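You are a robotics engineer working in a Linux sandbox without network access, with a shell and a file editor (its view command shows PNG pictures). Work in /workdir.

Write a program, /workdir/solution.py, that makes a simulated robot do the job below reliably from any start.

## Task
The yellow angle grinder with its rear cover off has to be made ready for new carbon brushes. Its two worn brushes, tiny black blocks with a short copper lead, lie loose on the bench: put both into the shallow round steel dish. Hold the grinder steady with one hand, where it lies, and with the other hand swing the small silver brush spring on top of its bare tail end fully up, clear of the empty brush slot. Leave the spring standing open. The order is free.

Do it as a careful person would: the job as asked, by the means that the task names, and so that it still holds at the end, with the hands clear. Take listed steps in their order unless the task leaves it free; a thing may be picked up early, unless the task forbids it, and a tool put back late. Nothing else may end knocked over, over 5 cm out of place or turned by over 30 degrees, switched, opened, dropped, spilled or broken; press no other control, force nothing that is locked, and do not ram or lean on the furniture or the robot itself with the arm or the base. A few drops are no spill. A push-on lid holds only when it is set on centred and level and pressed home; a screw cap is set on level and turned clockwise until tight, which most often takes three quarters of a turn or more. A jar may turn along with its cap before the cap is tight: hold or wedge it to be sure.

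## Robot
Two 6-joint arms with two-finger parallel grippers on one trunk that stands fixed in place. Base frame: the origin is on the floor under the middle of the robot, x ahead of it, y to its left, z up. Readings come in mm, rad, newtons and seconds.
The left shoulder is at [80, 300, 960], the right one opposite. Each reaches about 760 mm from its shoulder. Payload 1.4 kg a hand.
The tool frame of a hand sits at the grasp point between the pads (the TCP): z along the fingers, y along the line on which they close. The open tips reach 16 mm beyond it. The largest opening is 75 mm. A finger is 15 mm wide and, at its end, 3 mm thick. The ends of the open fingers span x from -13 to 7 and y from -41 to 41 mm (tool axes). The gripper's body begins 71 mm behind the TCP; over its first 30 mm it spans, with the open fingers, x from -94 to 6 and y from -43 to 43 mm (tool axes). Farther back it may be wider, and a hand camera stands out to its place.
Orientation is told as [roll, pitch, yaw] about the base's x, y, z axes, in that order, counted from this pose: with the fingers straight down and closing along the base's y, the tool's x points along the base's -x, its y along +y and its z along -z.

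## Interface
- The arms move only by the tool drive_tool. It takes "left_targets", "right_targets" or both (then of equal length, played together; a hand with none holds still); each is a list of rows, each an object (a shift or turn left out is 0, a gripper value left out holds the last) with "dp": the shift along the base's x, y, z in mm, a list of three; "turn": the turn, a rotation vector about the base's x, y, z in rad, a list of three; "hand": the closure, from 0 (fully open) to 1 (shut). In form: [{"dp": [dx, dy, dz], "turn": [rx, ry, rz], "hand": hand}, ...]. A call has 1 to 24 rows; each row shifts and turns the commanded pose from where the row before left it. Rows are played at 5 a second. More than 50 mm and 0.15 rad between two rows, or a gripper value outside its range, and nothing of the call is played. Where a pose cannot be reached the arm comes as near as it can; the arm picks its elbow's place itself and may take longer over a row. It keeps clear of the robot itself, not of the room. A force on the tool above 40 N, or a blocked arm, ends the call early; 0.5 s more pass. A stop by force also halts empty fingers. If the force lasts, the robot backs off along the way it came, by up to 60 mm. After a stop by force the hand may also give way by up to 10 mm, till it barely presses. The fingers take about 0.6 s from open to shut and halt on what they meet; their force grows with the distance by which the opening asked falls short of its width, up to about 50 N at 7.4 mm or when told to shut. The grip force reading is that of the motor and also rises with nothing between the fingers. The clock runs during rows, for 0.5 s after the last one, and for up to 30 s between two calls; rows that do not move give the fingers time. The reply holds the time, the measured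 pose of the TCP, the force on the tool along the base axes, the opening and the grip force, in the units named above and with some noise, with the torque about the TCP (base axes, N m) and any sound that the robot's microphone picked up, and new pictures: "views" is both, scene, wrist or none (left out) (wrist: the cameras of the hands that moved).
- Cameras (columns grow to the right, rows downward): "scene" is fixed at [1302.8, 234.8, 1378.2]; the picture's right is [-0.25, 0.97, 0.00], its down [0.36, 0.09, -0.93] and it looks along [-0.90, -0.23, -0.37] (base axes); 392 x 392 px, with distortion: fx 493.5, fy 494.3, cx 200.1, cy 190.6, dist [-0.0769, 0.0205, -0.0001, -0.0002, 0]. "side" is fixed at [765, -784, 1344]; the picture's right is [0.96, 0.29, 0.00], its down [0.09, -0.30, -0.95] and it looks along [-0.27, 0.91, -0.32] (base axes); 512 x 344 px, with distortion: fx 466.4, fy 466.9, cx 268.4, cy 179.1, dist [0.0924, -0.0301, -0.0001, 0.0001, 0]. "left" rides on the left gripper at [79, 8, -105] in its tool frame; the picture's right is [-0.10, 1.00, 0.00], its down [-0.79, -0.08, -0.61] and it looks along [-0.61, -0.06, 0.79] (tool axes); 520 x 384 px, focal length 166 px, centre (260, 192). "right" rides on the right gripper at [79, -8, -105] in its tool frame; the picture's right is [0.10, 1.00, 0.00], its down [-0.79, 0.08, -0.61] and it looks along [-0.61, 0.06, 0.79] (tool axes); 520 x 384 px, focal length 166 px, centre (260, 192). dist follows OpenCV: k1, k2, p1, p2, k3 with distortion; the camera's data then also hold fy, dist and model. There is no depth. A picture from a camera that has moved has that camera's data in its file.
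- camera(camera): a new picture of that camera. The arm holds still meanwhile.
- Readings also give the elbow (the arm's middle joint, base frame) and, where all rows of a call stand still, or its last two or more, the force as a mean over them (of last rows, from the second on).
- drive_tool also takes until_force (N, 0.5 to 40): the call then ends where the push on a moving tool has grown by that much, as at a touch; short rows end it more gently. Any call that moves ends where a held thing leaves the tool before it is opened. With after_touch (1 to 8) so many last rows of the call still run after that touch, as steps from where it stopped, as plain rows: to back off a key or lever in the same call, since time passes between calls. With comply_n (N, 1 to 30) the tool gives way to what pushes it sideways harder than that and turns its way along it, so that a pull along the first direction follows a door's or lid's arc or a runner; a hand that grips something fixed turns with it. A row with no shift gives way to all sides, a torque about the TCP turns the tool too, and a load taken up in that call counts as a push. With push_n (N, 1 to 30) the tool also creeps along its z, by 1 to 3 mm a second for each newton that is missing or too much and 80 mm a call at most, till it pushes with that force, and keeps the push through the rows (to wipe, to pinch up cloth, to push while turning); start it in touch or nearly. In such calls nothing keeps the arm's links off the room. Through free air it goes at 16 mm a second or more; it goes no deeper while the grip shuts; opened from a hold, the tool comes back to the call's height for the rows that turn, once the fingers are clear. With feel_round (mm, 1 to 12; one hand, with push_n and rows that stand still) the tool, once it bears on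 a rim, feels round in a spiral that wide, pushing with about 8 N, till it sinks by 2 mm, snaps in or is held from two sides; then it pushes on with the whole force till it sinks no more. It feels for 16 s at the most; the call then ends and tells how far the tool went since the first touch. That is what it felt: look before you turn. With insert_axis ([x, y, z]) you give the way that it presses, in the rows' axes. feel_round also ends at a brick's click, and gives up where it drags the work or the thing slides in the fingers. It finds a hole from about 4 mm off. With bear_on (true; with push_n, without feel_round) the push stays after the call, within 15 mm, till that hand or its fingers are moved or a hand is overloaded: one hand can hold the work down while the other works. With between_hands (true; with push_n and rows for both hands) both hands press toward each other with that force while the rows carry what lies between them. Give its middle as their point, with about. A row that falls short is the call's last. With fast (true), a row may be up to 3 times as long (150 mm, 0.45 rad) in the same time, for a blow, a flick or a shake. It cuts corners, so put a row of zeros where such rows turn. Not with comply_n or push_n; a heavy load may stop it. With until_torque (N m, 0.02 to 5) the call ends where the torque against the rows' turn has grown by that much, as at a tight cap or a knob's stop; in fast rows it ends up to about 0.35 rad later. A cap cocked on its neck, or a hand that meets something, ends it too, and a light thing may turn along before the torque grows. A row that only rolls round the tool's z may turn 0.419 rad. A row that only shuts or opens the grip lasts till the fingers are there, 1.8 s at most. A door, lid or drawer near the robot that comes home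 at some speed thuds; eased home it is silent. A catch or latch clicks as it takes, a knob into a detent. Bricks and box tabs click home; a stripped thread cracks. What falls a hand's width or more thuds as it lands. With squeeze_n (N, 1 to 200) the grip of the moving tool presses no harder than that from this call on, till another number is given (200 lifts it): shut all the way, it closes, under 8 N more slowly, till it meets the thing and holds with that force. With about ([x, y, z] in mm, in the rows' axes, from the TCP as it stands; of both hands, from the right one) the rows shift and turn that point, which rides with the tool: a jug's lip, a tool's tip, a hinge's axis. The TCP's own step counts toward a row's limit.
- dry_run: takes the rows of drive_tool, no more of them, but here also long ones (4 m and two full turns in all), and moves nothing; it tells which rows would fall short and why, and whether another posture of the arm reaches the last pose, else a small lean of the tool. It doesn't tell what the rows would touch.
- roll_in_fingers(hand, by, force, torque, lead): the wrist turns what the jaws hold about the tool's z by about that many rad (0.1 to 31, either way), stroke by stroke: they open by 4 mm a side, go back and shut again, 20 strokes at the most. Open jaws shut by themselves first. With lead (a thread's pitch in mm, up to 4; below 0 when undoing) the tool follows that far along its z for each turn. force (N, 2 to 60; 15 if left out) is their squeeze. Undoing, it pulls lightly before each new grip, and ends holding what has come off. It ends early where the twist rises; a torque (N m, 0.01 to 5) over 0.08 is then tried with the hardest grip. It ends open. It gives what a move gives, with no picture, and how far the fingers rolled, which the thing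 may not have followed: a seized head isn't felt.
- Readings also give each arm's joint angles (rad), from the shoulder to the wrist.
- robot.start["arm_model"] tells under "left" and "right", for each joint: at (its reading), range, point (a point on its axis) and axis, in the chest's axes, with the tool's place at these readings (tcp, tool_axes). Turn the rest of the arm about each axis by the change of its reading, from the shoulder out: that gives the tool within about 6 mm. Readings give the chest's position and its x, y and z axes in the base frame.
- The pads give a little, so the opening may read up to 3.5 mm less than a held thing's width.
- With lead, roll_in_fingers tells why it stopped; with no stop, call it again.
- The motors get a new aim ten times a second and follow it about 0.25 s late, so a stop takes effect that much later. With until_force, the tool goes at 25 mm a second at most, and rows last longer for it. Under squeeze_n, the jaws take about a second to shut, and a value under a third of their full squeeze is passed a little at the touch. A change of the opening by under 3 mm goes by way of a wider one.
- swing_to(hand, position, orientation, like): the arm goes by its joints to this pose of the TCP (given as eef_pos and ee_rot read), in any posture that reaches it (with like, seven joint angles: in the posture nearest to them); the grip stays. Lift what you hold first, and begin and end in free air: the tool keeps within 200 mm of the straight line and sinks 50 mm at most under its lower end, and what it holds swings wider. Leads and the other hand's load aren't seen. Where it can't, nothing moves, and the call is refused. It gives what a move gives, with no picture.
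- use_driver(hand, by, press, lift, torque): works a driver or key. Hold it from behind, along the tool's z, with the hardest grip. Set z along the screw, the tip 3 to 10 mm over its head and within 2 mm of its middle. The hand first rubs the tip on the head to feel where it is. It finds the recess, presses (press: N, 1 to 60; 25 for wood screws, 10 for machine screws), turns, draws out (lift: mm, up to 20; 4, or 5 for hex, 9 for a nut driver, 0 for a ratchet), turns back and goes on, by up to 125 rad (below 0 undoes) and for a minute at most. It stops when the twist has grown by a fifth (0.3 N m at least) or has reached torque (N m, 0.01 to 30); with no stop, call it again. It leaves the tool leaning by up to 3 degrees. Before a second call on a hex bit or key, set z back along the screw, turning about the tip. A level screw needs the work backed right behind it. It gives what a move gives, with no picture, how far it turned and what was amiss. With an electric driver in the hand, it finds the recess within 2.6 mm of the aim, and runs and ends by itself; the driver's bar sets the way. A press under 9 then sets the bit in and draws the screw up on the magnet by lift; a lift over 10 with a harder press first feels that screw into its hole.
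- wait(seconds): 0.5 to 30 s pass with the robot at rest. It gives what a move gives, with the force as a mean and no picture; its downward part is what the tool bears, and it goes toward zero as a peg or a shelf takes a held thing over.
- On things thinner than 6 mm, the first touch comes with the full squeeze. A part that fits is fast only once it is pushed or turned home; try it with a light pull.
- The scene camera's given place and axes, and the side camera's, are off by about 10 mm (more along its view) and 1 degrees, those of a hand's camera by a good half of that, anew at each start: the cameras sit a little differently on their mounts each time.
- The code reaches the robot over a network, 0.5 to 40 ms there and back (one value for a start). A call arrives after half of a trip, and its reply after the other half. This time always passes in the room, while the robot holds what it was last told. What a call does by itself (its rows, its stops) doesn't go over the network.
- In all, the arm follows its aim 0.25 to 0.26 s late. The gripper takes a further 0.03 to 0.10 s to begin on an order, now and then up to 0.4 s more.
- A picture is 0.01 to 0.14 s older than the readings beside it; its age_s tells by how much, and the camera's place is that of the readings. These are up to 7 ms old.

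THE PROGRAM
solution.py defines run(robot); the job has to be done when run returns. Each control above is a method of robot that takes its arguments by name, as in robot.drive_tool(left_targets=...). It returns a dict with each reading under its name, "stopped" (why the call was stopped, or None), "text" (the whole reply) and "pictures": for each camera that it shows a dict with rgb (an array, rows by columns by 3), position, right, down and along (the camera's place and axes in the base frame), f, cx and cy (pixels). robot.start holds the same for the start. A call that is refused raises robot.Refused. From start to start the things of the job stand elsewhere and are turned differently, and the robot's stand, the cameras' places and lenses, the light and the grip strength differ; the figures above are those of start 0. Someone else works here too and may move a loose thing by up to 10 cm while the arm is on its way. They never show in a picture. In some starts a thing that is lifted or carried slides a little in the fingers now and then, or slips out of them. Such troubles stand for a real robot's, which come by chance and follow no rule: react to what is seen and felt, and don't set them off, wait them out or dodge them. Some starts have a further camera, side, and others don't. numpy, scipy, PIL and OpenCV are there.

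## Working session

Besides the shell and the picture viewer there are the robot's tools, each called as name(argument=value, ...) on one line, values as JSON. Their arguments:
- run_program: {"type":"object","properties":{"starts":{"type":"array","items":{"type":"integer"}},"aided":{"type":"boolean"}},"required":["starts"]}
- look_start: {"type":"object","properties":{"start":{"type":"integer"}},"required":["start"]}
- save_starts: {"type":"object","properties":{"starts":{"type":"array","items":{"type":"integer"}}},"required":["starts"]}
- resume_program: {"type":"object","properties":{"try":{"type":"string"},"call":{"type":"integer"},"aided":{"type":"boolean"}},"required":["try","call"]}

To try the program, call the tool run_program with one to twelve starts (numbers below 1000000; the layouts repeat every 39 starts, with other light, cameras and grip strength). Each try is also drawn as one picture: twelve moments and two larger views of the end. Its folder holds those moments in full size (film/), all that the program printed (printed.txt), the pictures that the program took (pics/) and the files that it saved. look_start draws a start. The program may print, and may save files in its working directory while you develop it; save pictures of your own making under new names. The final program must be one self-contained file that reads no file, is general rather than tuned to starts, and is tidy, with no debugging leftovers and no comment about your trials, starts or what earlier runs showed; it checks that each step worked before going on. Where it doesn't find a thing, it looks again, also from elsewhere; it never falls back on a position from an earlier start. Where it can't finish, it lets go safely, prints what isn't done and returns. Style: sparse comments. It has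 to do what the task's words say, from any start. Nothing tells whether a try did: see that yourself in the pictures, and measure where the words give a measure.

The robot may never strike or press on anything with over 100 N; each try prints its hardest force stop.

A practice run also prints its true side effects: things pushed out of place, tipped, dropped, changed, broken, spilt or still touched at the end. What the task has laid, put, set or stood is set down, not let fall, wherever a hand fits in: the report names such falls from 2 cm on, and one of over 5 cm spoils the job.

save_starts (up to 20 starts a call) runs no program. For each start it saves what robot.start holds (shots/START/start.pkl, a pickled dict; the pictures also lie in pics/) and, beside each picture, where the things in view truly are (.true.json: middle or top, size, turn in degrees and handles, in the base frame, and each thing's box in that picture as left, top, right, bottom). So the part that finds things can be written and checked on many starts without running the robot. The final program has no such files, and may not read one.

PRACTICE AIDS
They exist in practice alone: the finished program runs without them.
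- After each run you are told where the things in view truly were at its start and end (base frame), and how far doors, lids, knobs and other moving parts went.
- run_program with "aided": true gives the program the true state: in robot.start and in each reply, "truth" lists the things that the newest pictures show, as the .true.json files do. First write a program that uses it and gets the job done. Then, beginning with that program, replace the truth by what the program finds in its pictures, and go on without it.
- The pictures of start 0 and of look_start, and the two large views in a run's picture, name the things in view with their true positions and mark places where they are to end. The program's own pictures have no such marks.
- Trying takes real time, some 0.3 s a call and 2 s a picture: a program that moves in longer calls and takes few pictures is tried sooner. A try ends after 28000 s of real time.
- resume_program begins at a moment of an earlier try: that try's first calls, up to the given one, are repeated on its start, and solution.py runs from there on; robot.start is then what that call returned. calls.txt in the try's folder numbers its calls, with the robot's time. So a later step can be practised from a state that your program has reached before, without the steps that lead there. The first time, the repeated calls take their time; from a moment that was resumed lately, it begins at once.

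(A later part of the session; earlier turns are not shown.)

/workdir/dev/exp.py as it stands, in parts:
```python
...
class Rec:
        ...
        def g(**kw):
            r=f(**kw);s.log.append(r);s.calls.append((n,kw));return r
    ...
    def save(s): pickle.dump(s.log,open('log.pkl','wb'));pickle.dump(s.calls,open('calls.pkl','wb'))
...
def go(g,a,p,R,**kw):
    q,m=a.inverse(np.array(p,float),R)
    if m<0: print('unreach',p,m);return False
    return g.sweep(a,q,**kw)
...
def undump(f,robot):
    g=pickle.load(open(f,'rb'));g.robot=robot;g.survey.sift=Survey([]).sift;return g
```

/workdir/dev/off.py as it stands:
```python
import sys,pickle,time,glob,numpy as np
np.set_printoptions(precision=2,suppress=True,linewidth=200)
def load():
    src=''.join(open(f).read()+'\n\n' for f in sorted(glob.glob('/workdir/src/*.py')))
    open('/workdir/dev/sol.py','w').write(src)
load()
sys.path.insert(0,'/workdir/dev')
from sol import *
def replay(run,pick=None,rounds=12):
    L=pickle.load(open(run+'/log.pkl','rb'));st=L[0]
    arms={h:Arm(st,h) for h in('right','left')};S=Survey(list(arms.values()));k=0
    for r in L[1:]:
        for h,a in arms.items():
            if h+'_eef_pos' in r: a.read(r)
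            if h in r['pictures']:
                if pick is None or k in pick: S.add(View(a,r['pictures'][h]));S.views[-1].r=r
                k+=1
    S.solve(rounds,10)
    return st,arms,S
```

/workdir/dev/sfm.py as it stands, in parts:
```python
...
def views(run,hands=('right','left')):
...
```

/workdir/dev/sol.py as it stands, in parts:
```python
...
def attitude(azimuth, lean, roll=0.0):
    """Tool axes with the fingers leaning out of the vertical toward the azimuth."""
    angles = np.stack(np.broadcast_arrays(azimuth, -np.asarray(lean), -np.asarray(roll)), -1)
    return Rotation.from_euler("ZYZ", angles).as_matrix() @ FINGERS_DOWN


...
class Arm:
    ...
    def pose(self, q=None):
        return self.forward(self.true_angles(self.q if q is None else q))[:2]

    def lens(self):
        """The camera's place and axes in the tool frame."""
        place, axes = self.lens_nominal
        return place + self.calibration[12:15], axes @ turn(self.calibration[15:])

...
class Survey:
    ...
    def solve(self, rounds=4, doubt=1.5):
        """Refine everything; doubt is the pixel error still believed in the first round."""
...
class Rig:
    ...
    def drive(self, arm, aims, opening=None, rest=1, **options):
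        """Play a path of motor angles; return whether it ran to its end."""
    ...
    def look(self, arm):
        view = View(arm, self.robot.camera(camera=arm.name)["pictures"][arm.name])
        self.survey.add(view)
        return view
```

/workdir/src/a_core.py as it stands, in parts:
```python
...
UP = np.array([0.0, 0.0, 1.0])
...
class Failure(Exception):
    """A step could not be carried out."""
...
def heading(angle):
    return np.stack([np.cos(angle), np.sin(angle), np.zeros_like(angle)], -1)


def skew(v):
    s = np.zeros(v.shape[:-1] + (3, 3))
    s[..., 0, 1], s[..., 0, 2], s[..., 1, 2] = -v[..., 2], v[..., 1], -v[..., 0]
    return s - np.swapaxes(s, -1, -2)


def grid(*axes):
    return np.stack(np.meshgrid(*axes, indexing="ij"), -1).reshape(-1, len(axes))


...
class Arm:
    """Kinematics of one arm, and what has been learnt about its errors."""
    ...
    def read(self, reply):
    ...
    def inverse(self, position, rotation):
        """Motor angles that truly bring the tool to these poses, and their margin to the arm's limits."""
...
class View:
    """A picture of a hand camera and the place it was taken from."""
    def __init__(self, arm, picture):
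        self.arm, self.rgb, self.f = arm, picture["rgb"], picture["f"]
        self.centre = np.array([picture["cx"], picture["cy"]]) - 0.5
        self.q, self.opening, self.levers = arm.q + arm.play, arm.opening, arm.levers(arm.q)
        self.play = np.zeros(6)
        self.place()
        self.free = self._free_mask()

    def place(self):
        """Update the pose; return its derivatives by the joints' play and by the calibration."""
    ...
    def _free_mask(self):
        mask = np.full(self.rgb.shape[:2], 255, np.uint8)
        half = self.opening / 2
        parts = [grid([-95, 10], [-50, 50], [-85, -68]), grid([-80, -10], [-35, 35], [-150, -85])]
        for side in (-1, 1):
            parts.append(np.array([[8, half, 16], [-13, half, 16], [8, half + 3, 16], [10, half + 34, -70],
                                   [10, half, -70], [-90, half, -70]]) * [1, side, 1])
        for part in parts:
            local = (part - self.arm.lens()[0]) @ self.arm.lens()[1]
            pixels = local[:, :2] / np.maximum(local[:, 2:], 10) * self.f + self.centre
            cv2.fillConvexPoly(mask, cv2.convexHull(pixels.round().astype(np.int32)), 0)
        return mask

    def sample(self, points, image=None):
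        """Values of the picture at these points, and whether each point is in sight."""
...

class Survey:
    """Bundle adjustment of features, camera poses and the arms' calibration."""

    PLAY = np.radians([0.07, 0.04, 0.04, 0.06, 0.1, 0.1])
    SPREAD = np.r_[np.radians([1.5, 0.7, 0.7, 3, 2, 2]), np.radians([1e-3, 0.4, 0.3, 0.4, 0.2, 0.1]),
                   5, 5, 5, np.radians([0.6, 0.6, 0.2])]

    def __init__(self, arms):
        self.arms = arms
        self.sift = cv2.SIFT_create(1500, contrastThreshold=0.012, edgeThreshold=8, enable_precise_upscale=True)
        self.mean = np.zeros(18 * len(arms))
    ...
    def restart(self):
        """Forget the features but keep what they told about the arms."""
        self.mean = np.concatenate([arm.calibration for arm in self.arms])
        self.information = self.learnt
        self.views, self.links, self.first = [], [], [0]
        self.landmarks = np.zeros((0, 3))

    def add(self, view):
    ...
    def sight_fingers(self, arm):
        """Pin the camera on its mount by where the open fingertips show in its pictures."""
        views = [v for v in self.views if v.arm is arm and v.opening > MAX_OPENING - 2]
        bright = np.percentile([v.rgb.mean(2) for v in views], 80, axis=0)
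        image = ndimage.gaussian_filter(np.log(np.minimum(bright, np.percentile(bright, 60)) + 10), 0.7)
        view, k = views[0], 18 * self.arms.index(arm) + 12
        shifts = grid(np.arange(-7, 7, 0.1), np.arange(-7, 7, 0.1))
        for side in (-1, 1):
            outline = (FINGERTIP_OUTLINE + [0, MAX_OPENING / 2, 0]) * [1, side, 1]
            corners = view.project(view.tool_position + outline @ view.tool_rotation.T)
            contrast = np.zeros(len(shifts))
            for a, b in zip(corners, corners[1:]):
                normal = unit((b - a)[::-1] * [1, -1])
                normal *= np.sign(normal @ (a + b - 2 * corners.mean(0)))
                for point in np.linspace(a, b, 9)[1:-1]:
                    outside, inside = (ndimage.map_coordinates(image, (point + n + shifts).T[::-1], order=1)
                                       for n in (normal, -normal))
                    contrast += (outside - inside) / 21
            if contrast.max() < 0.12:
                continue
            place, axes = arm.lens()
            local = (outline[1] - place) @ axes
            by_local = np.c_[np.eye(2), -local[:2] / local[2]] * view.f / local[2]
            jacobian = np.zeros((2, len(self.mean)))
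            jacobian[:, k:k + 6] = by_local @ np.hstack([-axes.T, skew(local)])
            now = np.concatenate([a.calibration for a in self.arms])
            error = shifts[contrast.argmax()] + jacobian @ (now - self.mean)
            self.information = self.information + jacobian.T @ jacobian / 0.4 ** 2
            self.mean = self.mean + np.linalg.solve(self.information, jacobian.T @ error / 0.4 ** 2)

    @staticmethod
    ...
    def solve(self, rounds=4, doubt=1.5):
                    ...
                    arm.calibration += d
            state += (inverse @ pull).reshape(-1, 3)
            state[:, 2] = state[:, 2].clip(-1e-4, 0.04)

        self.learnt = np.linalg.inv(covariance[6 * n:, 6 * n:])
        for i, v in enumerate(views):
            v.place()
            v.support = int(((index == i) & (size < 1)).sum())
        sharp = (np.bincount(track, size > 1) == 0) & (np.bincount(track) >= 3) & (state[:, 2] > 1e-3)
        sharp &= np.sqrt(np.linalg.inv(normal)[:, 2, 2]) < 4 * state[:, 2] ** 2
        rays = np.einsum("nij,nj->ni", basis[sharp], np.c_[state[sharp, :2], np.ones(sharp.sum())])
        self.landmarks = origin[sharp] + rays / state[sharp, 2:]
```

run_program(starts=[1], aided=true)

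```text
start 1: the program ran to its end; ended at 39 s after 32 calls; force stops 0; side effects: none; picture: runs/010_start1/film.png
truly, at the start (base frame, mm): worn carbon brush middle [660.0, -75.0, 927.0], turned 63.0 degrees; steel parts dish middle [665.0, 30.0, 941.0], turned -90.0 degrees; used carbon brush middle [650.0, -126.0, 927.0], turned -90.0 degrees; angle grinder middle [531.0, 132.0, 959.0], turned 0.0 degrees; solder spool middle [509.0, 392.0, 938.0], turned -90.0 degrees; rear cover middle [530.0, -291.0, 950.0], turned 1.0 degrees; worn grinding disc middle [530.0, 248.0, 938.0], turned -90.0 degrees; disc guard middle [540.0, 219.0, 940.0], turned to -0.0 degrees (shut -40.0, open 40.0); spindle lock button middle [520.0, 207.0, 1002.0], slid to -0.0 (shut 0.0, open 4.0); cross-head screwdriver middle [519.0, -113.0, 928.0], turned -66.0 degrees; tape lock slider middle [599.0, 384.0, 937.0], slid to 0.0 (shut 0.0, open 6.0); grinder switch middle [565.0, 121.0, 963.0], slid to -0.0 (shut 0.0, open 12.0); grinder cord middle [629.0, -381.0, 929.0]; tape measure middle [635.0, 381.0, 937.0], turned -87.0 degrees; side handle middle [464.0, 610.0, 941.0], turned 172.0 degrees; soldering gun middle [587.0, 607.0, 936.0], turned -103.0 degrees
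truly, at the end (base frame, mm): worn carbon brush middle [660.0, -75.0, 927.0], turned 63.0 degrees; steel parts dish middle [665.0, 30.0, 941.0], turned -90.0 degrees; used carbon brush middle [650.0, -126.0, 927.0], turned -90.0 degrees; angle grinder middle [531.0, 132.0, 959.0], turned 0.0 degrees; rear cover middle [530.0, -291.0, 950.0], turned 1.0 degrees; cross-head screwdriver middle [519.0, -113.0, 928.0], turned -66.0 degrees; spindle lock button middle [520.0, 207.0, 1002.0], slid to -0.0 (shut 0.0, open 4.0); worn grinding disc middle [530.0, 248.0, 938.0], turned -90.0 degrees; disc guard middle [540.0, 219.0, 940.0], turned to -0.0 degrees (shut -40.0, open 40.0); solder spool middle [509.0, 392.0, 938.0], turned -90.0 degrees; grinder cord middle [629.0, -381.0, 929.0]; grinder switch middle [565.0, 121.0, 963.0], slid to -0.0 (shut 0.0, open 12.0); grinder plug middle [740.0, -159.0, 933.0], turned -70.0 degrees; tape lock slider middle [599.0, 384.0, 937.0], slid to 0.0 (shut 0.0, open 6.0); tape hook middle [603.0, 398.0, 937.0], slid to -0.0 (shut 0.0, open 48.0); combination pliers handle middle [753.0, -266.0, 929.0], turned to 0.0 degrees (shut 0.0, open 32.0)
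truly, parts that move: disc guard turns from -40 (shut) to 40 (open) degrees: -0 at the start, -0 to -0 on the way, -0 at the end; spindle lock button slides from 0 (shut) to 4 (open) mm: -0 at the start, -0 to -0 on the way, -0 at the end; tape lock slider slides from 0 (shut) to 6 (open) mm: 0 at the start, 0 to 0 on the way, 0 at the end; grinder switch slides from 0 (shut) to 12 (open) mm: -0 at the start, -0 to -0 on the way, -0 at the end; brush box flap turns from 0 (shut) to 130 (open) degrees: -0 at the start, -0 to -0 on the way, -0 at the end; spare switch rocker turns from -10 (shut) to 10 (open) degrees: -10 at the start, -10 to -10 on the way, -10 at the end; tape hook slides from 0 (shut) to 48 (open) mm: -0 at the start, -0 to -0 on the way, -0 at the end; upper brush spring turns from 0 (shut) to 80 (open) degrees: 0 at the start, 0 to 0 on the way, 0 at the end
[126, 96, 124, 113, 97, 174, 219, 126, 137, 152, 97, 172, 117]
[ 0.02 -0.   -0.   -0.03  0.03  0.04  0.    0.01  0.    0.    0.    0.   -4.87  2.37  5.4   0.01 -0.   -0.  ] [-0.02  0.    0.    0.01 -0.02  0.04  0.    0.    0.    0.    0.   -0.    1.88  1.94 -6.72  0.   -0.01 -0.  ]
[0.   0.   0.01 0.   0.   0.   0.   0.   0.   0.   0.   0.   0.33 0.41 0.51 0.   0.   0.   0.   0.   0.01 0.   0.   0.   0.   0.   0.   0.   0.   0.   0.44 0.52 0.68 0.   0.   0.  ]
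(array([ -0.02,  -0.  , 918.44]), np.int64(11)) 33
```

```bash
cd /workdir; cat > solution.py <<'E'
import sys;sys.path.insert(0,'/workdir/dev')
from exp import *
def run(robot):
    rec=Rec(robot);g=undump('/workdir/runs/010_start1/state.pkl',rec);a=g.right
    T=np.array([6,0,15.5])
    def down(xy,R,z0,z1,n):
        for z in np.r_[z0+40,np.linspace(z0,z1,n)]:
            ok=go(g,a,np.r_[xy,z]-R@T,R)
            p,r=a.pose();print(ok,round(z,1),p+r@T,p+r@a.lens()[0],a.force,g.reply['stopped'])
            if not ok or (p+r@T)[2]-z>14: break
        v=g.look(a);g.survey.solve(2);print('view',v.support,np.degrees(v.play),v.position,v.tool_position+v.tool_rotation@T)
        go(g,a,np.r_[xy,z0+40]-R@T,R)
    g.drive(a,[],opening=0,rest=4)
    go(g,a,[680,-110,1060],attitude(.3,1.15))
    down([728,-93],attitude(.3,1.15),975,912,17)
    down([610,-80],attitude(.38,.6),935,903,9)
    rec.save()
E
```

```text
(no output)
```

resume_program(try="010_start1", call=32, aided=true)

```text
start 1: the program crashed; ended at 39 s after 0 calls; force stops 0; side effects: none; picture: runs/011_start1/film.png
truly, at the start (base frame, mm): worn carbon brush middle [660.0, -75.0, 927.0], turned 63.0 degrees; steel parts dish middle [665.0, 30.0, 941.0], turned -90.0 degrees; used carbon brush middle [650.0, -126.0, 927.0], turned -90.0 degrees; angle grinder middle [531.0, 132.0, 959.0], turned 0.0 degrees; solder spool middle [509.0, 392.0, 938.0], turned -90.0 degrees; rear cover middle [530.0, -291.0, 950.0], turned 1.0 degrees; worn grinding disc middle [530.0, 248.0, 938.0], turned -90.0 degrees; disc guard middle [540.0, 219.0, 940.0], turned to -0.0 degrees (shut -40.0, open 40.0); spindle lock button middle [520.0, 207.0, 1002.0], slid to -0.0 (shut 0.0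, open 4.0); cross-head screwdriver middle [519.0, -113.0, 928.0], turned -66.0 degrees; tape lock slider middle [599.0, 384.0, 937.0], slid to 0.0 (shut 0.0, open 6.0); grinder switch middle [565.0, 121.0, 963.0], slid to -0.0 (shut 0.0, open 12.0); grinder cord middle [629.0, -381.0, 929.0]; tape measure middle [635.0, 381.0, 937.0], turned -87.0 degrees; side handle middle [464.0, 610.0, 941.0], turned 172.0 degrees; soldering gun middle [587.0, 607.0, 936.0], turned -103.0 degrees
truly, at the end (base frame, mm): worn carbon brush middle [660.0, -75.0, 927.0], turned 63.0 degrees; steel parts dish middle [665.0, 30.0, 941.0], turned -90.0 degrees; used carbon brush middle [650.0, -126.0, 927.0], turned -90.0 degrees; angle grinder middle [531.0, 132.0, 959.0], turned 0.0 degrees; rear cover middle [530.0, -291.0, 950.0], turned 1.0 degrees; cross-head screwdriver middle [519.0, -113.0, 928.0], turned -66.0 degrees; spindle lock button middle [520.0, 207.0, 1002.0], slid to -0.0 (shut 0.0, open 4.0); worn grinding disc middle [530.0, 248.0, 938.0], turned -90.0 degrees; disc guard middle [540.0, 219.0, 940.0], turned to -0.0 degrees (shut -40.0, open 40.0); solder spool middle [509.0, 392.0, 938.0], turned -90.0 degrees; grinder cord middle [629.0, -381.0, 929.0]; grinder switch middle [565.0, 121.0, 963.0], slid to -0.0 (shut 0.0, open 12.0); grinder plug middle [740.0, -159.0, 933.0], turned -70.0 degrees; tape lock slider middle [599.0, 384.0, 937.0], slid to 0.0 (shut 0.0, open 6.0); combination pliers handle middle [753.0, -266.0, 929.0], turned to 0.0 degrees (shut 0.0, open 32.0); tape measure middle [635.0, 381.0, 937.0], turned -87.0 degrees
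truly, parts that move: disc guard turns from -40 (shut) to 40 (open) degrees: -0 at the start, -0 to -0 on the way, -0 at the end; spindle lock button slides from 0 (shut) to 4 (open) mm: -0 at the start, -0 to -0 on the way, -0 at the end; tape lock slider slides from 0 (shut) to 6 (open) mm: 0 at the start, 0 to 0 on the way, 0 at the end; grinder switch slides from 0 (shut) to 12 (open) mm: -0 at the start, -0 to -0 on the way, -0 at the end; brush box flap turns from 0 (shut) to 130 (open) degrees: -0 at the start, -0 to -0 on the way, -0 at the end; combination pliers handle turns from 0 (shut) to 32 (open) degrees: 0 at the start, 0 to 0 on the way, 0 at the end
Traceback (most recent call last):
  File "solution.py", line 4, in run
    rec=Rec(robot);g=undump('/workdir/runs/010_start1/state.pkl',rec);a=g.right
                     ~~~~~~^^^^^^^^^^^^^^^^^^^^^^^^^^^^^^^^^^^^^^^^^^
  File "/workdir/dev/exp.py", line 44, in undump
    g=pickle.load(open(f,'rb'));g.robot=robot;g.survey.sift=Survey([]).sift;return g
                                                            ~~~~~~^^^^
  File "/workdir/dev/sol.py", line 243, in __init__
    self.restart()
    ~~~~~~~~~~~~^^
  File "/workdir/dev/sol.py", line 247, in restart
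    self.mean = np.concatenate([arm.calibration for arm in self.arms])
                ~~~~~~~~~~~~~~^^^^^^^^^^^^^^^^^^^^^^^^^^^^^^^^^^^^^^^^
ValueError: need at least one array to concatenate
```

```bash
cd /workdir; sed -i 's/Survey(\[\]).sift/Survey([g.right]).sift/' dev/exp.py
```

```text
(no output)
```

resume_program(try="010_start1", call=32, aided=true)

```text
start 1: the program ran to its end; ended at 57 s after 18 calls; force stops 0; side effects: none; picture: runs/012_start1/film.png
truly, at the start (base frame, mm): worn carbon brush middle [660.0, -75.0, 927.0], turned 63.0 degrees; steel parts dish middle [665.0, 30.0, 941.0], turned -90.0 degrees; used carbon brush middle [650.0, -126.0, 927.0], turned -90.0 degrees; angle grinder middle [531.0, 132.0, 959.0], turned 0.0 degrees; solder spool middle [509.0, 392.0, 938.0], turned -90.0 degrees; rear cover middle [530.0, -291.0, 950.0], turned 1.0 degrees; worn grinding disc middle [530.0, 248.0, 938.0], turned -90.0 degrees; disc guard middle [540.0, 219.0, 940.0], turned to -0.0 degrees (shut -40.0, open 40.0); spindle lock button middle [520.0, 207.0, 1002.0], slid to -0.0 (shut 0.0, open 4.0); cross-head screwdriver middle [519.0, -113.0, 928.0], turned -66.0 degrees; tape lock slider middle [599.0, 384.0, 937.0], slid to 0.0 (shut 0.0, open 6.0); grinder switch middle [565.0, 121.0, 963.0], slid to -0.0 (shut 0.0, open 12.0); grinder cord middle [629.0, -381.0, 929.0]; tape measure middle [635.0, 381.0, 937.0], turned -87.0 degrees; side handle middle [464.0, 610.0, 941.0], turned 172.0 degrees; soldering gun middle [587.0, 607.0, 936.0], turned -103.0 degrees
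truly, at the end (base frame, mm): worn carbon brush middle [660.0, -75.0, 927.0], turned 63.0 degrees; steel parts dish middle [665.0, 30.0, 941.0], turned -90.0 degrees; used carbon brush middle [650.0, -126.0, 927.0], turned -90.0 degrees; angle grinder middle [531.0, 132.0, 959.0], turned 0.0 degrees; grinder plug middle [740.0, -159.0, 933.0], turned -70.0 degrees; spindle lock button middle [520.0, 207.0, 1002.0], slid to -0.0 (shut 0.0, open 4.0); pin spanner middle [819.0, 7.0, 924.0], turned -84.0 degrees; combination pliers handle middle [753.0, -266.0, 929.0], turned to 0.0 degrees (shut 0.0, open 32.0); cross-head screwdriver middle [519.0, -113.0, 928.0], turned -66.0 degrees; combination pliers middle [768.0, -293.0, 929.0], turned 178.0 degrees; worn grinding disc middle [530.0, 248.0, 938.0], turned -90.0 degrees; disc guard middle [540.0, 219.0, 940.0], turned to -0.0 degrees (shut -40.0, open 40.0); solder spool middle [509.0, 392.0, 938.0], turned -90.0 degrees; new grinding disc middle [925.0, -40.0, 921.0], turned -50.0 degrees; rear cover middle [530.0, -291.0, 950.0], turned 1.0 degrees; grinder switch middle [565.0, 121.0, 963.0], slid to -0.0 (shut 0.0, open 12.0)
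truly, parts that move: disc guard turns from -40 (shut) to 40 (open) degrees: -0 at the start, -0 to -0 on the way, -0 at the end; spindle lock button slides from 0 (shut) to 4 (open) mm: -0 at the start, -0 to -0 on the way, -0 at the end; tape lock slider slides from 0 (shut) to 6 (open) mm: 0 at the start, 0 to 0 on the way, 0 at the end; grinder switch slides from 0 (shut) to 12 (open) mm: -0 at the start, -0 to -0 on the way, -0 at the end; tape hook slides from 0 (shut) to 48 (open) mm: -0 at the start, -0 to -0 on the way, -0 at the end; combination pliers handle turns from 0 (shut) to 32 (open) degrees: 0 at the start, 0 to 0 on the way, 0 at the end
True 1015.0 [ 728.14  -95.62 1025.11] [ 604.08 -140.03 1007.97] [-7.2 -1.8  0.4] None
True 975.0 [726.41 -95.72 963.77] [ 601.81 -140.22  951.45] [ 1.   0.  -1.4] None
True 971.1 [727.74 -95.2  965.07] [ 603.3  -139.73  951.44] [3.2 0.2 0.5] None
True 967.1 [727.89 -95.18 963.01] [ 603.48 -139.71  949.12] [4.7 1.3 0.4] None
True 963.2 [727.85 -95.16 959.64] [ 603.43 -139.69  945.72] [6.5 1.  1. ] None
True 959.2 [728.69 -94.55 959.62] [ 604.38 -139.05  944.69] [ 4.4 -0.1  0.7] None
True 955.3 [727.64 -94.94 953.27] [ 603.25 -139.43  938.99] [5.2 1.1 1.4] None
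True 951.4 [727.61 -94.87 950.29] [ 603.24 -139.36  935.82] [4.4 1.6 0.5] None
True 947.4 [727.69 -94.74 948.13] [ 603.36 -139.24  933.35] [3.8 0.9 0.8] None
True 943.5 [727.65 -94.46 946.07] [ 603.38 -138.98  930.95] [ 3.8 -0.1  2.5] None
True 939.6 [727.65 -94.45 945.97] [ 603.38 -138.98  930.79] [7.5 1.2 4.5] None
True 935.6 [727.6  -94.7  946.32] [ 603.34 -139.11  930.73] [7.4 1.7 5.2] None
True 931.7 [727.51 -94.66 946.59] [ 603.28 -139.01  930.61] [9.5 1.9 6.4] None
view 49 [ 0.03 -0.   -0.   -0.   -0.03 -0.08] [ 603.2  -138.87  930.53] [727.42 -94.26 946.53]
unreach [606.47 -81.41 991.18] -0.32560323012370174
False 975.0 [ 728.23  -94.1  1015.89] [ 603.94 -138.58 1000.02] [3.3 0.3 1.3] None
view 141 [ 0.04 -0.02 -0.    0.04 -0.03 -0.03] [ 603.8  -138.02 1000.56] [ 727.72  -93.39 1016.26]
unreach [606.47 -81.41 991.18] -0.32560323012370174
```

```bash
cd /workdir/dev; cat > t18.py <<'E'
from exp import *
g=pickle.load(open('/workdir/runs/010_start1/state.pkl','rb'));W=g.survey.views
def warp(v,img,x0,y0,step,shape,plane):
    # plane: z=a*x+b*y+c ; rows along x, columns along y
    a,b,c=plane
    M=np.array([[0,step,x0],[step,0,y0],[b*step,a*step,a*x0+b*y0+c]])-np.outer(v.position,[0,0,1])
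    K=np.array([[v.f,0,v.centre[0]],[0,v.f,v.centre[1]],[0,0,1]]);H=K@v.rotation.T@M
    out=cv2.warpPerspective(img,H,shape[::-1],flags=cv2.INTER_LINEAR|cv2.WARP_INVERSE_MAP)
    ok=cv2.warpPerspective(v.free,H,shape[::-1],flags=cv2.INTER_LINEAR|cv2.WARP_INVERSE_MAP)==255
    r,cc=np.ogrid[:shape[0],:shape[1]]
    ok&=(H[2,0]*cc+H[2,1]*r+H[2,2])>20
    return out,ok
def agreement(W,x0,y0,step,shape,plane,win):
    S=np.zeros(shape,np.float32);Q=S.copy();N=S.copy()
    for v in W:
        im,ok=warp(v,v.log,x0,y0,step,shape,plane)
        d=np.hypot(x0+step*np.arange(shape[0])[:,None]-v.position[0],y0+step*np.arange(shape[1])[None]-v.position[1])
        w=(cv2.erode(ok.astype(np.uint8),np.ones((7,7)))*np.clip(1.5-d/(v.position[2]-920)/2,0,1)).astype(np.float32)
        hp=cv2.GaussianBlur(im,(0,0),.8)-cv2.GaussianBlur(im,(0,0),3)
        hp=hp/np.sqrt(cv2.GaussianBlur(hp*hp,(0,0),3)+1e-5)
        S+=w*hp;Q+=w*w*hp*hp;N+=w
    return cv2.GaussianBlur(S*S-Q,(0,0),win),N
if __name__=='__main__':
    for v in W: v.log=np.log(v.rgb.astype(np.float32).mean(2)+10)
    t=time.time();zs=np.arange(880,1010,3.);shape=(250,450)
    A=[agreement(W,380,-450,2,shape,(0,0,z),2.5) for z in zs];print(time.time()-t)
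    V_=np.array([a/np.maximum(n*(n-1),2) for a,n in A]);print(np.c_[zs,V_.mean((1,2))*100])
    h=zs[V_.argmax(0)];c=V_.max(0)
    im=cv2.applyColorMap(np.clip((h-900)*2.4,0,255).astype(np.uint8),cv2.COLORMAP_JET);im2=im*(c>.3)[...,None]
    cv2.imwrite('m1.png',cv2.resize(np.vstack([im[::-1,::-1],im2[::-1,::-1]]).astype(np.uint8),None,fx=3,fy=3,interpolation=0))
E
python t18.py
```

```text
3.426609992980957
[[ 880.      2.07]
 [ 883.      2.11]
 [ 886.      2.24]
 [ 889.      2.51]
 [ 892.      2.93]
 [ 895.      3.47]
 [ 898.      4.5 ]
 [ 901.      6.09]
 [ 904.      8.48]
 [ 907.     12.  ]
 [ 910.     17.07]
 [ 913.     23.4 ]
 [ 916.     27.6 ]
 [ 919.     26.25]
 [ 922.     22.65]
 [ 925.     19.7 ]
 [ 928.     17.28]
 [ 931.     14.75]
 [ 934.     11.96]
 [ 937.      9.64]
 [ 940.      7.79]
 [ 943.      6.28]
 [ 946.      4.97]
 [ 949.      4.12]
 [ 952.      3.69]
 [ 955.      3.2 ]
 [ 958.      2.82]
 [ 961.      2.37]
 [ 964.      1.93]
 [ 967.      1.81]
 [ 970.      1.89]
 [ 973.      1.95]
 [ 976.      1.76]
 [ 979.      1.38]
 [ 982.      1.14]
 [ 985.      0.89]
 [ 988.      0.58]
 [ 991.      0.42]
 [ 994.      0.4 ]
 [ 997.      0.41]
 [1000.      0.53]
 [1003.      0.59]
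 [1006.      0.38]
 [1009.      0.34]]
```

View /workdir/dev/m1.png

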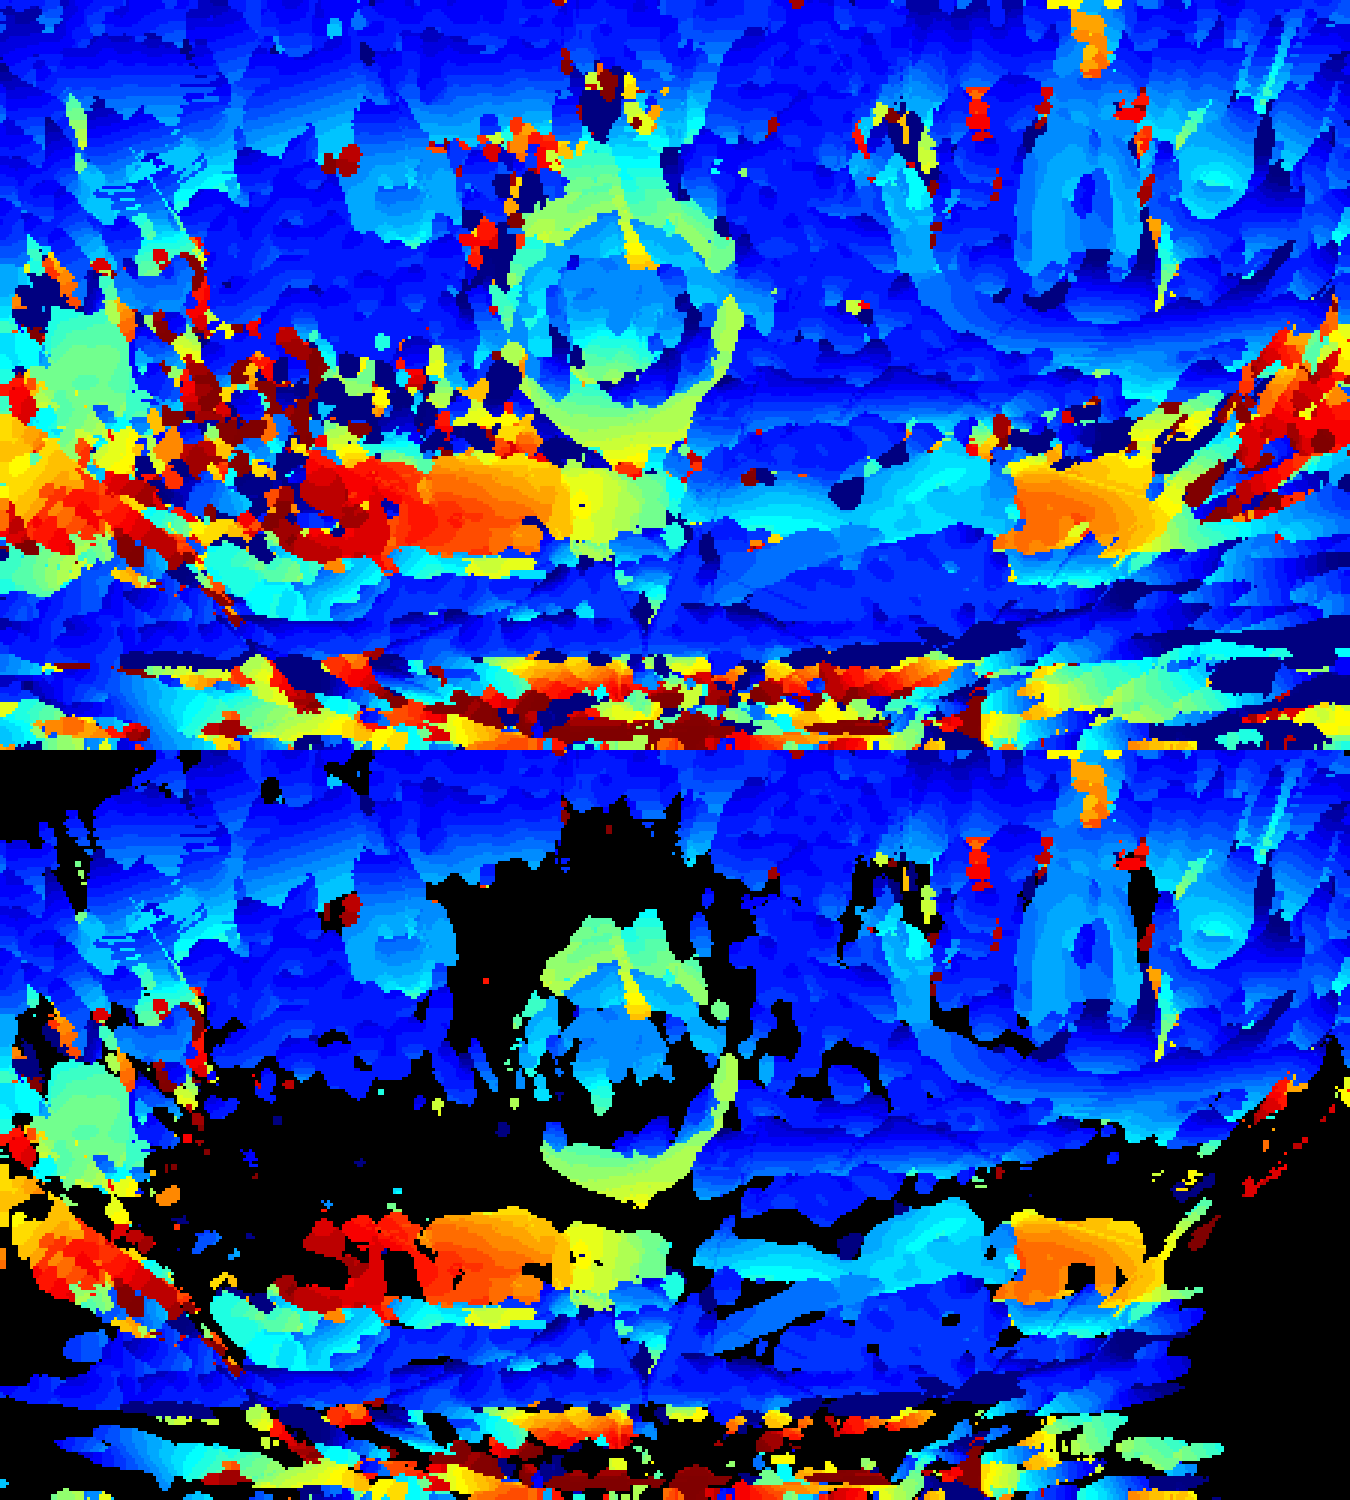

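```bash
cd /workdir; python - <<'E'
s=open('src/a_core.py').read()
s=s.replace('''            now = np.concatenate([a.calibration for a in self.arms])
            error = shifts[contrast.argmax()] + jacobian @ (now - self.mean)
            self.information = self.information + jacobian.T @ jacobian / 0.4 ** 2
            self.mean = self.mean + np.linalg.solve(self.information, jacobian.T @ error / 0.4 ** 2)
''','''            self._observe(jacobian, shifts[contrast.argmax()], 0.4)

    def level(self, slope):
        """Use the knowledge that the bench, which shows with this slope, is level."""
        jacobian = np.zeros((2, len(self.mean)))
        for view in self.views:
            k = 18 * self.arms.index(view.arm)
            jacobian[:, k:k + 18] += view.place()[1][3:5] / len(self.views)
        self._observe(jacobian, np.array([-slope[1], slope[0]]), 0.001)

    def _observe(self, jacobian, error, spread):
        error = error + jacobian @ (np.concatenate([arm.calibration for arm in self.arms]) - self.mean)
        self.information = self.information + jacobian.T @ jacobian / spread ** 2
        self.mean = self.mean + np.linalg.solve(self.information, jacobian.T @ error / spread ** 2)
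''')
s=s.replace('''        sharp = (np.bincount(track, size > 1) == 0) & (np.bincount(track) >= 3) & (state[:, 2] > 1e-3)
        sharp &= np.sqrt(np.linalg.inv(normal)[:, 2, 2]) < 4 * state[:, 2] ** 2
        rays = np.einsum("nij,nj->ni", basis[sharp], np.c_[state[sharp, :2], np.ones(sharp.sum())])
        self.landmarks = origin[sharp] + rays / state[sharp, 2:]
''','')
s=s.replace('''        self.landmarks = np.zeros((0, 3))
''','')
s=s.replace('''

class Survey:''','''
    def on_plane(self, image, area, height):
        """The picture as it falls on a level area (rows along x), and where that area is in sight."""
        (x, y), step = area.corner, area.step
        to_room = np.array([[0, step, x], [step, 0, y], [0, 0, height]]) - np.outer(self.position, UP)
        lens = np.array([[self.f, 0, self.centre[0]], [0, self.f, self.centre[1]], [0, 0, 1]])
        warp = lens @ self.rotation.T @ to_room
        values, free = (cv2.warpPerspective(i, warp, area.shape[::-1], flags=cv2.INTER_LINEAR | cv2.WARP_INVERSE_MAP)
                        for i in (image, self.free))
        rows, columns = np.ogrid[:area.shape[0], :area.shape[1]]
        return values, (free == 255) & (warp[2, 0] * columns + warp[2, 1] * rows + warp[2, 2] > 15)


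class Area:
    """A grid of cells over the bench."""

    def __init__(self, low, high, step):
        self.corner, self.step = np.array(low[:2], float), step
        self.shape = tuple(int(n) + 1 for n in (np.array(high[:2]) - self.corner) / step)
        self.xy = self.corner + step * np.moveaxis(np.indices(self.shape), 0, -1)

    def distance(self, point):
        return np.hypot(self.xy[..., 0] - point[0], self.xy[..., 1] - point[1])

    def blur(self, image, size):
        return cv2.GaussianBlur(np.asarray(image, np.float32), (0, 0), size / self.step)


class Survey:''')
s=s.replace('''        self.free = self._free_mask()
''','''        self.free = self._free_mask()
        self.light = np.log(self.rgb.astype(np.float32).mean(2) + 10)
''')
s=s.replace('''        parts = [grid([-95, 10], [-50, 50], [-85, -68]), grid([-80, -10], [-35, 35], [-150, -85])]
        for side in (-1, 1):
            parts.append(np.array([[8, half, 16], [-13, half, 16], [8, half + 3, 16], [10, half + 34, -70],
                                   [10, half, -70], [-90, half, -70]]) * [1, side, 1])''','''        parts = [grid([-95, 12], [-50, 50], [-88, -66]), grid([-80, -8], [-35, 35], [-150, -85])]
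        for side in (-1, 1):
            finger = np.array([[8, -2, 18], [-8, -2, 18], [8, 5, 18], [12, 26, -62], [12, -4, -70], [-92, -4, -66]])
            parts.append((finger + [0, half, 0]) * [1, side, 1])''')
open('src/a_core.py','w').write(s)
E
cat > src/b_room.py <<'E'
# ---------------------------------------------------------------- the bench

def sweep_planes(views, area, heights):
    """For each cell the height at which the pictures agree best, and how well they agree there."""
    scores = []
    for height in heights:
        total, squares, count, count_squares = np.zeros((4,) + area.shape, np.float32)
        for view in views:
            image, seen = view.on_plane(view.light, area, height)
            steepness = np.clip(1.5 - area.distance(view.position) / max(view.position[2] - height, 1) / 2, 0, 1)
            weight = cv2.erode(seen.astype(np.uint8), np.ones((7, 7))) * steepness.astype(np.float32)
            detail = area.blur(image, 1.6) - area.blur(image, 6)
            detail *= weight / np.sqrt(area.blur(detail ** 2, 6) + 1e-5)
            total += detail
            squares += detail ** 2
            count += weight
            count_squares += weight ** 2
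        scores.append(area.blur(total ** 2 - squares, 5) / (area.blur(count ** 2 - count_squares, 5) + 1.5))
    scores = np.array(scores)
    best = scores.argmax(0).clip(1, len(heights) - 2)
    below, peak, above = (np.take_along_axis(scores, best[None] + k, 0)[0] for k in (-1, 0, 1))
    between = (above - below) / np.maximum(4 * peak - 2 * above - 2 * below, 1e-6)
    return heights[best] + between.clip(-1, 1) * (heights[1] - heights[0]), np.where(scores.max(0) > peak, 0, peak)


def fit_bench(views, area, heights):
    """The height of the bench in the middle of the area, and its slope."""
    relief, score = sweep_planes(views, area, heights)
    sure = score > 0.25
    if sure.mean() < 0.03:
        raise Failure("the bench is not to be seen")
    relief, design = relief[sure], np.c_[np.ones(sure.sum()), area.xy[sure] - area.xy.mean((0, 1))]
    votes = [(np.abs(relief - height) < 5).sum() for height in heights]
    plane = np.array([heights[np.argmax(votes)], 0, 0])
    for scale in (6, 5, 4, 3, 2, 2, 1.5, 1.5, 1, 1, 1):
        weight = 1 / (1 + ((design @ plane - relief) / scale) ** 2)
        plane = np.linalg.lstsq(design * weight[:, None], relief * weight, rcond=None)[0]
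    return plane[0], plane[1:]
E
git init -q . 2>/dev/null; mv src/b_rig.py src/d_rig.py
cat > dev/t19.py <<'E'
from exp import *
def rebuild(run):
    L=pickle.load(open(run+'/log.pkl','rb'));st=L[0]
    arms={h:Arm(st,h) for h in('right','left')};S=Survey(list(arms.values()))
    for r in L[1:]:
        for h,a in arms.items():
            if h+'_eef_pos' in r: a.read(r)
            if h in r['pictures']: S.add(View(a,r['pictures'][h]))
    return st,arms,S
if __name__=='__main__':
    st,arms,S=rebuild('/workdir/runs/010_start1');S.solve(12,10)
    for a in arms.values(): S.sight_fingers(a)
    S.solve(3)
    t=time.time();h,sl=fit_bench(S.views,Area((350,-450),(850,450),3),np.arange(840,1000,4.));print(h,np.degrees(sl),time.time()-t)
    for k in range(2):
        h,sl=fit_bench(S.views,Area((350,-450),(850,450),2),h+np.arange(-14,15,2.));print(h,np.degrees(sl),time.time()-t)
        if k==0:S.level(sl);S.solve(4)
        for a in arms.values():print(np.degrees(a.calibration[:12]),a.calibration[12:15],np.degrees(a.calibration[15:]))
    print(arms['right'].wrist_in_tool,arms['right'].lengths)
    a=arms['right'];a.calibration[:]=0
    for roll in(0,.6,1.1,1.57):
        o=[]
        for L in np.arange(.4,1.55,.1):
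            R=attitude(.3,L,roll);r=np.arange(400,850.);P=a.points[0]*[1,1,0]+r[:,None]*heading(.3)+[0,0,922]-R@[6,0,15.5]
            m=a.inverse(P,np.tile(R,(len(r),1,1)))[1];o.append(r[m>0].max() if (m>0).any() else 0)
        print(roll,np.array(o))
    cv2.imwrite('m1.png',np.hstack([(v.rgb[:,:,::-1]*(.6+.4*(v.free[...,None]>0))+[60,0,0]*(v.free[...,None]==0)).clip(0,255) for v in(S.views[0],S.views[6])]))
E
rm -rf .git; cd dev; python t19.py
```

```text
916.3104379161736 [-0.14 -0.05] 1.7236368656158447
916.6814860497348 [-0.33 -0.15] 2.94088077545166
[ 1.27 -0.13 -0.06 -1.61  1.9   2.66  0.    0.32  0.02  0.14 -0.1   0.  ] [-4.69  2.17  5.62] [ 0.36 -0.15 -0.15]
[-1.04  0.06  0.06  0.5  -0.89  2.05  0.    0.23  0.02 -0.01  0.17 -0.  ] [ 2.    1.67 -6.42] [-0.05 -0.54 -0.06]
918.3522199318434 [-0.14 -0.07] 4.189676523208618
[ 1.27 -0.13 -0.06 -1.61  1.9   2.66  0.    0.32  0.02  0.14 -0.1   0.  ] [-4.69  2.17  5.62] [ 0.36 -0.15 -0.15]
[-1.04  0.06  0.06  0.5  -0.89  2.05  0.    0.23  0.02 -0.01  0.17 -0.  ] [ 2.    1.67 -6.42] [-0.05 -0.54 -0.06]
[ -44.06    0.05 -166.26] [np.float64(264.0212491448368), np.float64(252.2710843517346), np.float64(74.01863323136304)]
0 [538. 566. 594. 623. 650. 676. 701. 723. 743. 760. 773. 783.]
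0.6 [547. 575. 603. 631. 658. 683. 707. 728. 747. 762. 775. 784.]
1.1 [566. 594. 621. 648. 674. 698. 720. 739. 755. 769. 778. 784.]
1.57 [590. 618. 644. 670. 694. 716. 736. 752. 766. 776. 782. 785.][ WARN:0@6.930] global loadsave.cpp:1063 imwrite_ Unsupported depth image for selected encoder is fallbacked to CV_8U.
```

View /workdir/dev/m1.png

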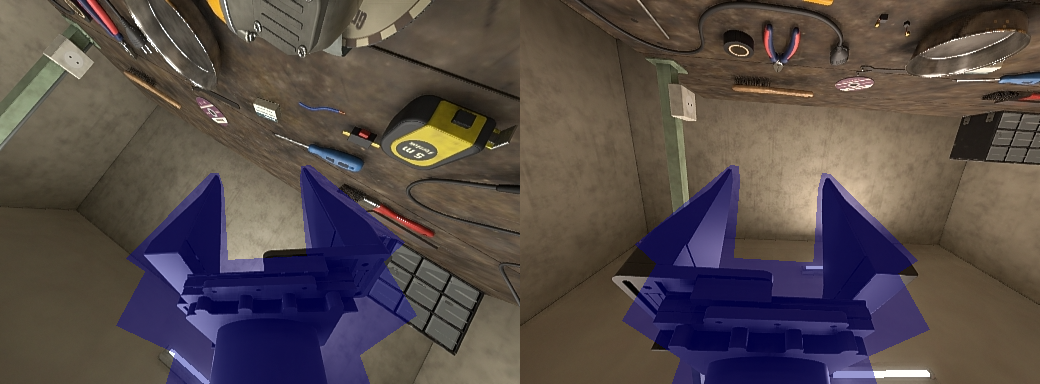

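```bash
cd /workdir; python - <<'E'
s=open('src/a_core.py').read()
s=s.replace("grid([-95, 12], [-50, 50], [-88, -66])","grid([-95, 12], [-50, 50], [-88, -62])")
s=s.replace("[12, 26, -62], [12, -4, -70], [-92, -4, -66]]","[12, 24, -62], [14, 22, -76], [-92, -4, -66]]")
open('src/a_core.py','w').write(s)
E
cat > dev/t20.py <<'E'
from exp import *
st=pickle.load(open('/workdir/shots/1/start.pkl','rb'));a=Arm(st,'right');pic=st['pictures']['right']
rng=np.random.default_rng(0);N=60000
X=np.c_[rng.uniform(-.1,.85,N).round(1),rng.uniform(350,680,N).round(-1),rng.uniform(1070,1220,N).round(-1),rng.uniform(-.8,.8,N).round(1),rng.uniform(.3,1.3,N).round(1),rng.uniform(-1.6,1.6,N).round(1)]
P=a.points[0]*[1,1,0]+X[:,1:2]*heading(X[:,0])+X[:,2:3]*UP;R=attitude(X[:,0]+X[:,3],X[:,4],X[:,5]);Q,m=a.inverse(P,R)
H=np.vstack([grid([6],[-55,55],[16,-70]),grid([-94],[-43,43],[-70,-100]),[[92,-8,-105]]])
W=P[:,None]+np.einsum('nij,kj->nki',R,H)
ok=(m>.2)&(W[...,2].min(1)>1055)&(W[...,1].max(1)<120);print(ok.sum())
idx=np.nonzero(ok)[0][:2500]
C=grid(np.arange(400,821,30),np.arange(-330,201,30),[925.]);wc=np.where(C[:,0]>500,1,.5)*np.where(C[:,1]<60,1,.4)
G=[];J=[]
for i in idx:
    a.q=Q[i];v=View(a,pic);seen=v.sample(C)[1];d=C-v.position;z=(d@v.rotation)[:,2];D=np.linalg.norm(d,axis=1)
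    G.append(seen*(-d[:,2]/D)*(250/D)**2)
    j=v.place()[1];g=np.zeros((6,7));g[:3,:3]=np.eye(3);g[:3,3:6]=-skew(v.position-[500,-100,1000]);g[3:,3:6]=np.eye(3);g[:3,6]=v.position-[500,-100,1000]
    J.append(np.hstack([j,g])/np.array([.8,.8,.8,.002,.002,.002])[:,None]*min(1,seen.mean()*2))
G=np.array(G);I=np.array([j.T@j for j in J]);I0=np.diag(np.r_[Survey.SPREAD**-2.,np.full(7,1e-6)])
def val(s):
    return (wc*np.log(.1+G[s].sum(0))).sum()/wc.sum()*12+np.linalg.slogdet(I0+I[s].sum(0))[1]*.5
S=list(range(8))
for it in range(4):
    for k in range(8):
        o=S[:k]+S[k+1:];g0=G[o].sum(0);i0=I0+I[o].sum(0)
        sc=(wc*np.log(.1+g0+G)).sum(1)/wc.sum()*12+np.linalg.slogdet(i0+I)[1]*.5;S[k]=sc.argmax()
    print(val(S))
for s in sorted(S,key=lambda s:Q[idx[s]][5]): i=idx[s];print(tuple(X[i].tolist()),Q[i],P[i]+R[i]@a.lens()[0],(G[s]>0).mean().round(2))
print(G[S].sum(0).reshape(15,-1).round(1))
E
cd dev; python t20.py
```

```text
15489
134.64982788334393
134.69868510381383
134.73238360183336
134.747250732194
(0.1, 470.0, 1100.0, 0.6, 0.6, -1.2) [ 0.07  0.37  1.01  1.25  1.23 -1.74] [ 518.66 -360.44 1173.97] 0.84
(0.1, 510.0, 1110.0, 0.3, 0.6, -1.5) [ 0.14  0.5   0.82  1.24  1.42 -1.72] [ 546.08 -344.02 1197.23] 0.76
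(-0.0, 660.0, 1120.0, 0.5, 1.3, -1.1) [-0.08  0.69  0.95  0.25  1.02 -1.27] [ 660.78 -416.5  1120.34] 0.56
(0.5, 540.0, 1110.0, -0.2, 0.8, -1.5) [ 0.65  0.53  0.9   0.94  1.82 -1.25] [ 487.67 -138.23 1184.24] 0.54
(0.3, 350.0, 1120.0, -0.7, 1.3, -1.0) [ 0.76 -0.18  1.95  0.41  2.66 -0.45] [ 265.77 -218.88 1113.38] 0.87
(0.0, 380.0, 1110.0, 0.6, 0.7, 1.5) [-0.29  0.15  1.32  1.18  1.05  0.74] [ 332.07 -279.36 1180.75] 0.72
(0.7, 510.0, 1120.0, -0.3, 1.2, 1.5) [0.71 0.04 1.82 0.1  1.86 1.62] [ 325.88   60.71 1144.97] 0.57
(0.4, 510.0, 1120.0, -0.6, 0.7, 1.3) [0.45 0.49 0.81 1.25 1.97 1.83] [ 457.1   -11.46 1180.94] 0.59
[[2.3 2.4 2.6 2.5 3.4 2.6 2.6 2.  2.8 1.5 1.5 0.6 0.6 0.6 0.2 0.1 0.1 0.1]
 [2.6 2.6 2.6 3.3 3.3 3.2 2.7 1.8 2.8 2.8 2.  1.9 1.9 1.8 1.3 0.3 0.1 0.1]
 [2.4 2.7 3.2 3.2 3.1 3.  2.5 3.  2.7 2.8 2.  1.9 2.  1.8 1.3 1.  0.3 0.2]
 [2.4 3.  2.9 3.  2.7 2.5 3.2 2.8 3.3 2.9 2.8 2.  1.8 1.7 1.1 1.  0.9 0.2]
 [2.6 2.6 2.8 2.6 2.5 2.4 2.7 3.2 3.1 3.3 2.9 1.8 1.7 1.  0.9 0.8 0.8 0.7]
 [2.5 2.4 2.3 2.5 2.3 2.2 2.8 3.1 3.2 3.  2.9 1.7 1.4 0.9 0.8 0.7 0.9 0.8]
 [2.3 2.2 2.1 1.9 2.1 2.4 3.  2.8 2.9 2.8 2.6 1.7 1.3 1.2 1.1 0.9 0.8 0.7]
 [1.4 2.  2.2 2.1 2.5 2.2 2.7 2.6 2.4 2.5 2.3 2.2 1.4 1.1 0.9 0.9 0.8 0.7]
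 [1.3 2.  1.9 2.5 2.3 2.1 2.5 2.3 2.2 2.  2.1 1.9 1.3 1.1 1.  0.8 0.7 0.6]
 [1.1 1.7 2.5 2.3 2.1 1.9 1.7 2.1 1.9 1.8 1.8 1.7 1.1 0.9 0.9 0.8 0.5 0.5]
 [1.  2.  2.3 2.1 1.9 1.7 1.5 1.8 1.7 1.6 1.5 1.5 1.  0.8 0.7 0.6 0.6 0.4]
 [1.9 1.8 2.  1.8 1.7 1.5 1.4 1.6 1.5 1.4 1.3 1.3 0.9 0.7 0.5 0.4 0.4 0.3]
 [1.3 1.5 1.7 1.6 1.5 1.3 1.2 1.4 1.3 1.2 1.2 1.  0.9 0.6 0.5 0.4 0.4 0.3]
 [0.3 1.3 1.2 1.4 1.3 1.2 1.1 1.2 1.2 1.2 1.1 1.  0.8 0.6 0.5 0.4 0.3 0.3]
 [0.2 1.1 1.  1.2 1.1 1.1 1.  1.2 1.1 1.  1.  0.9 0.8 0.6 0.5 0.3 0.3 0.3]]
```

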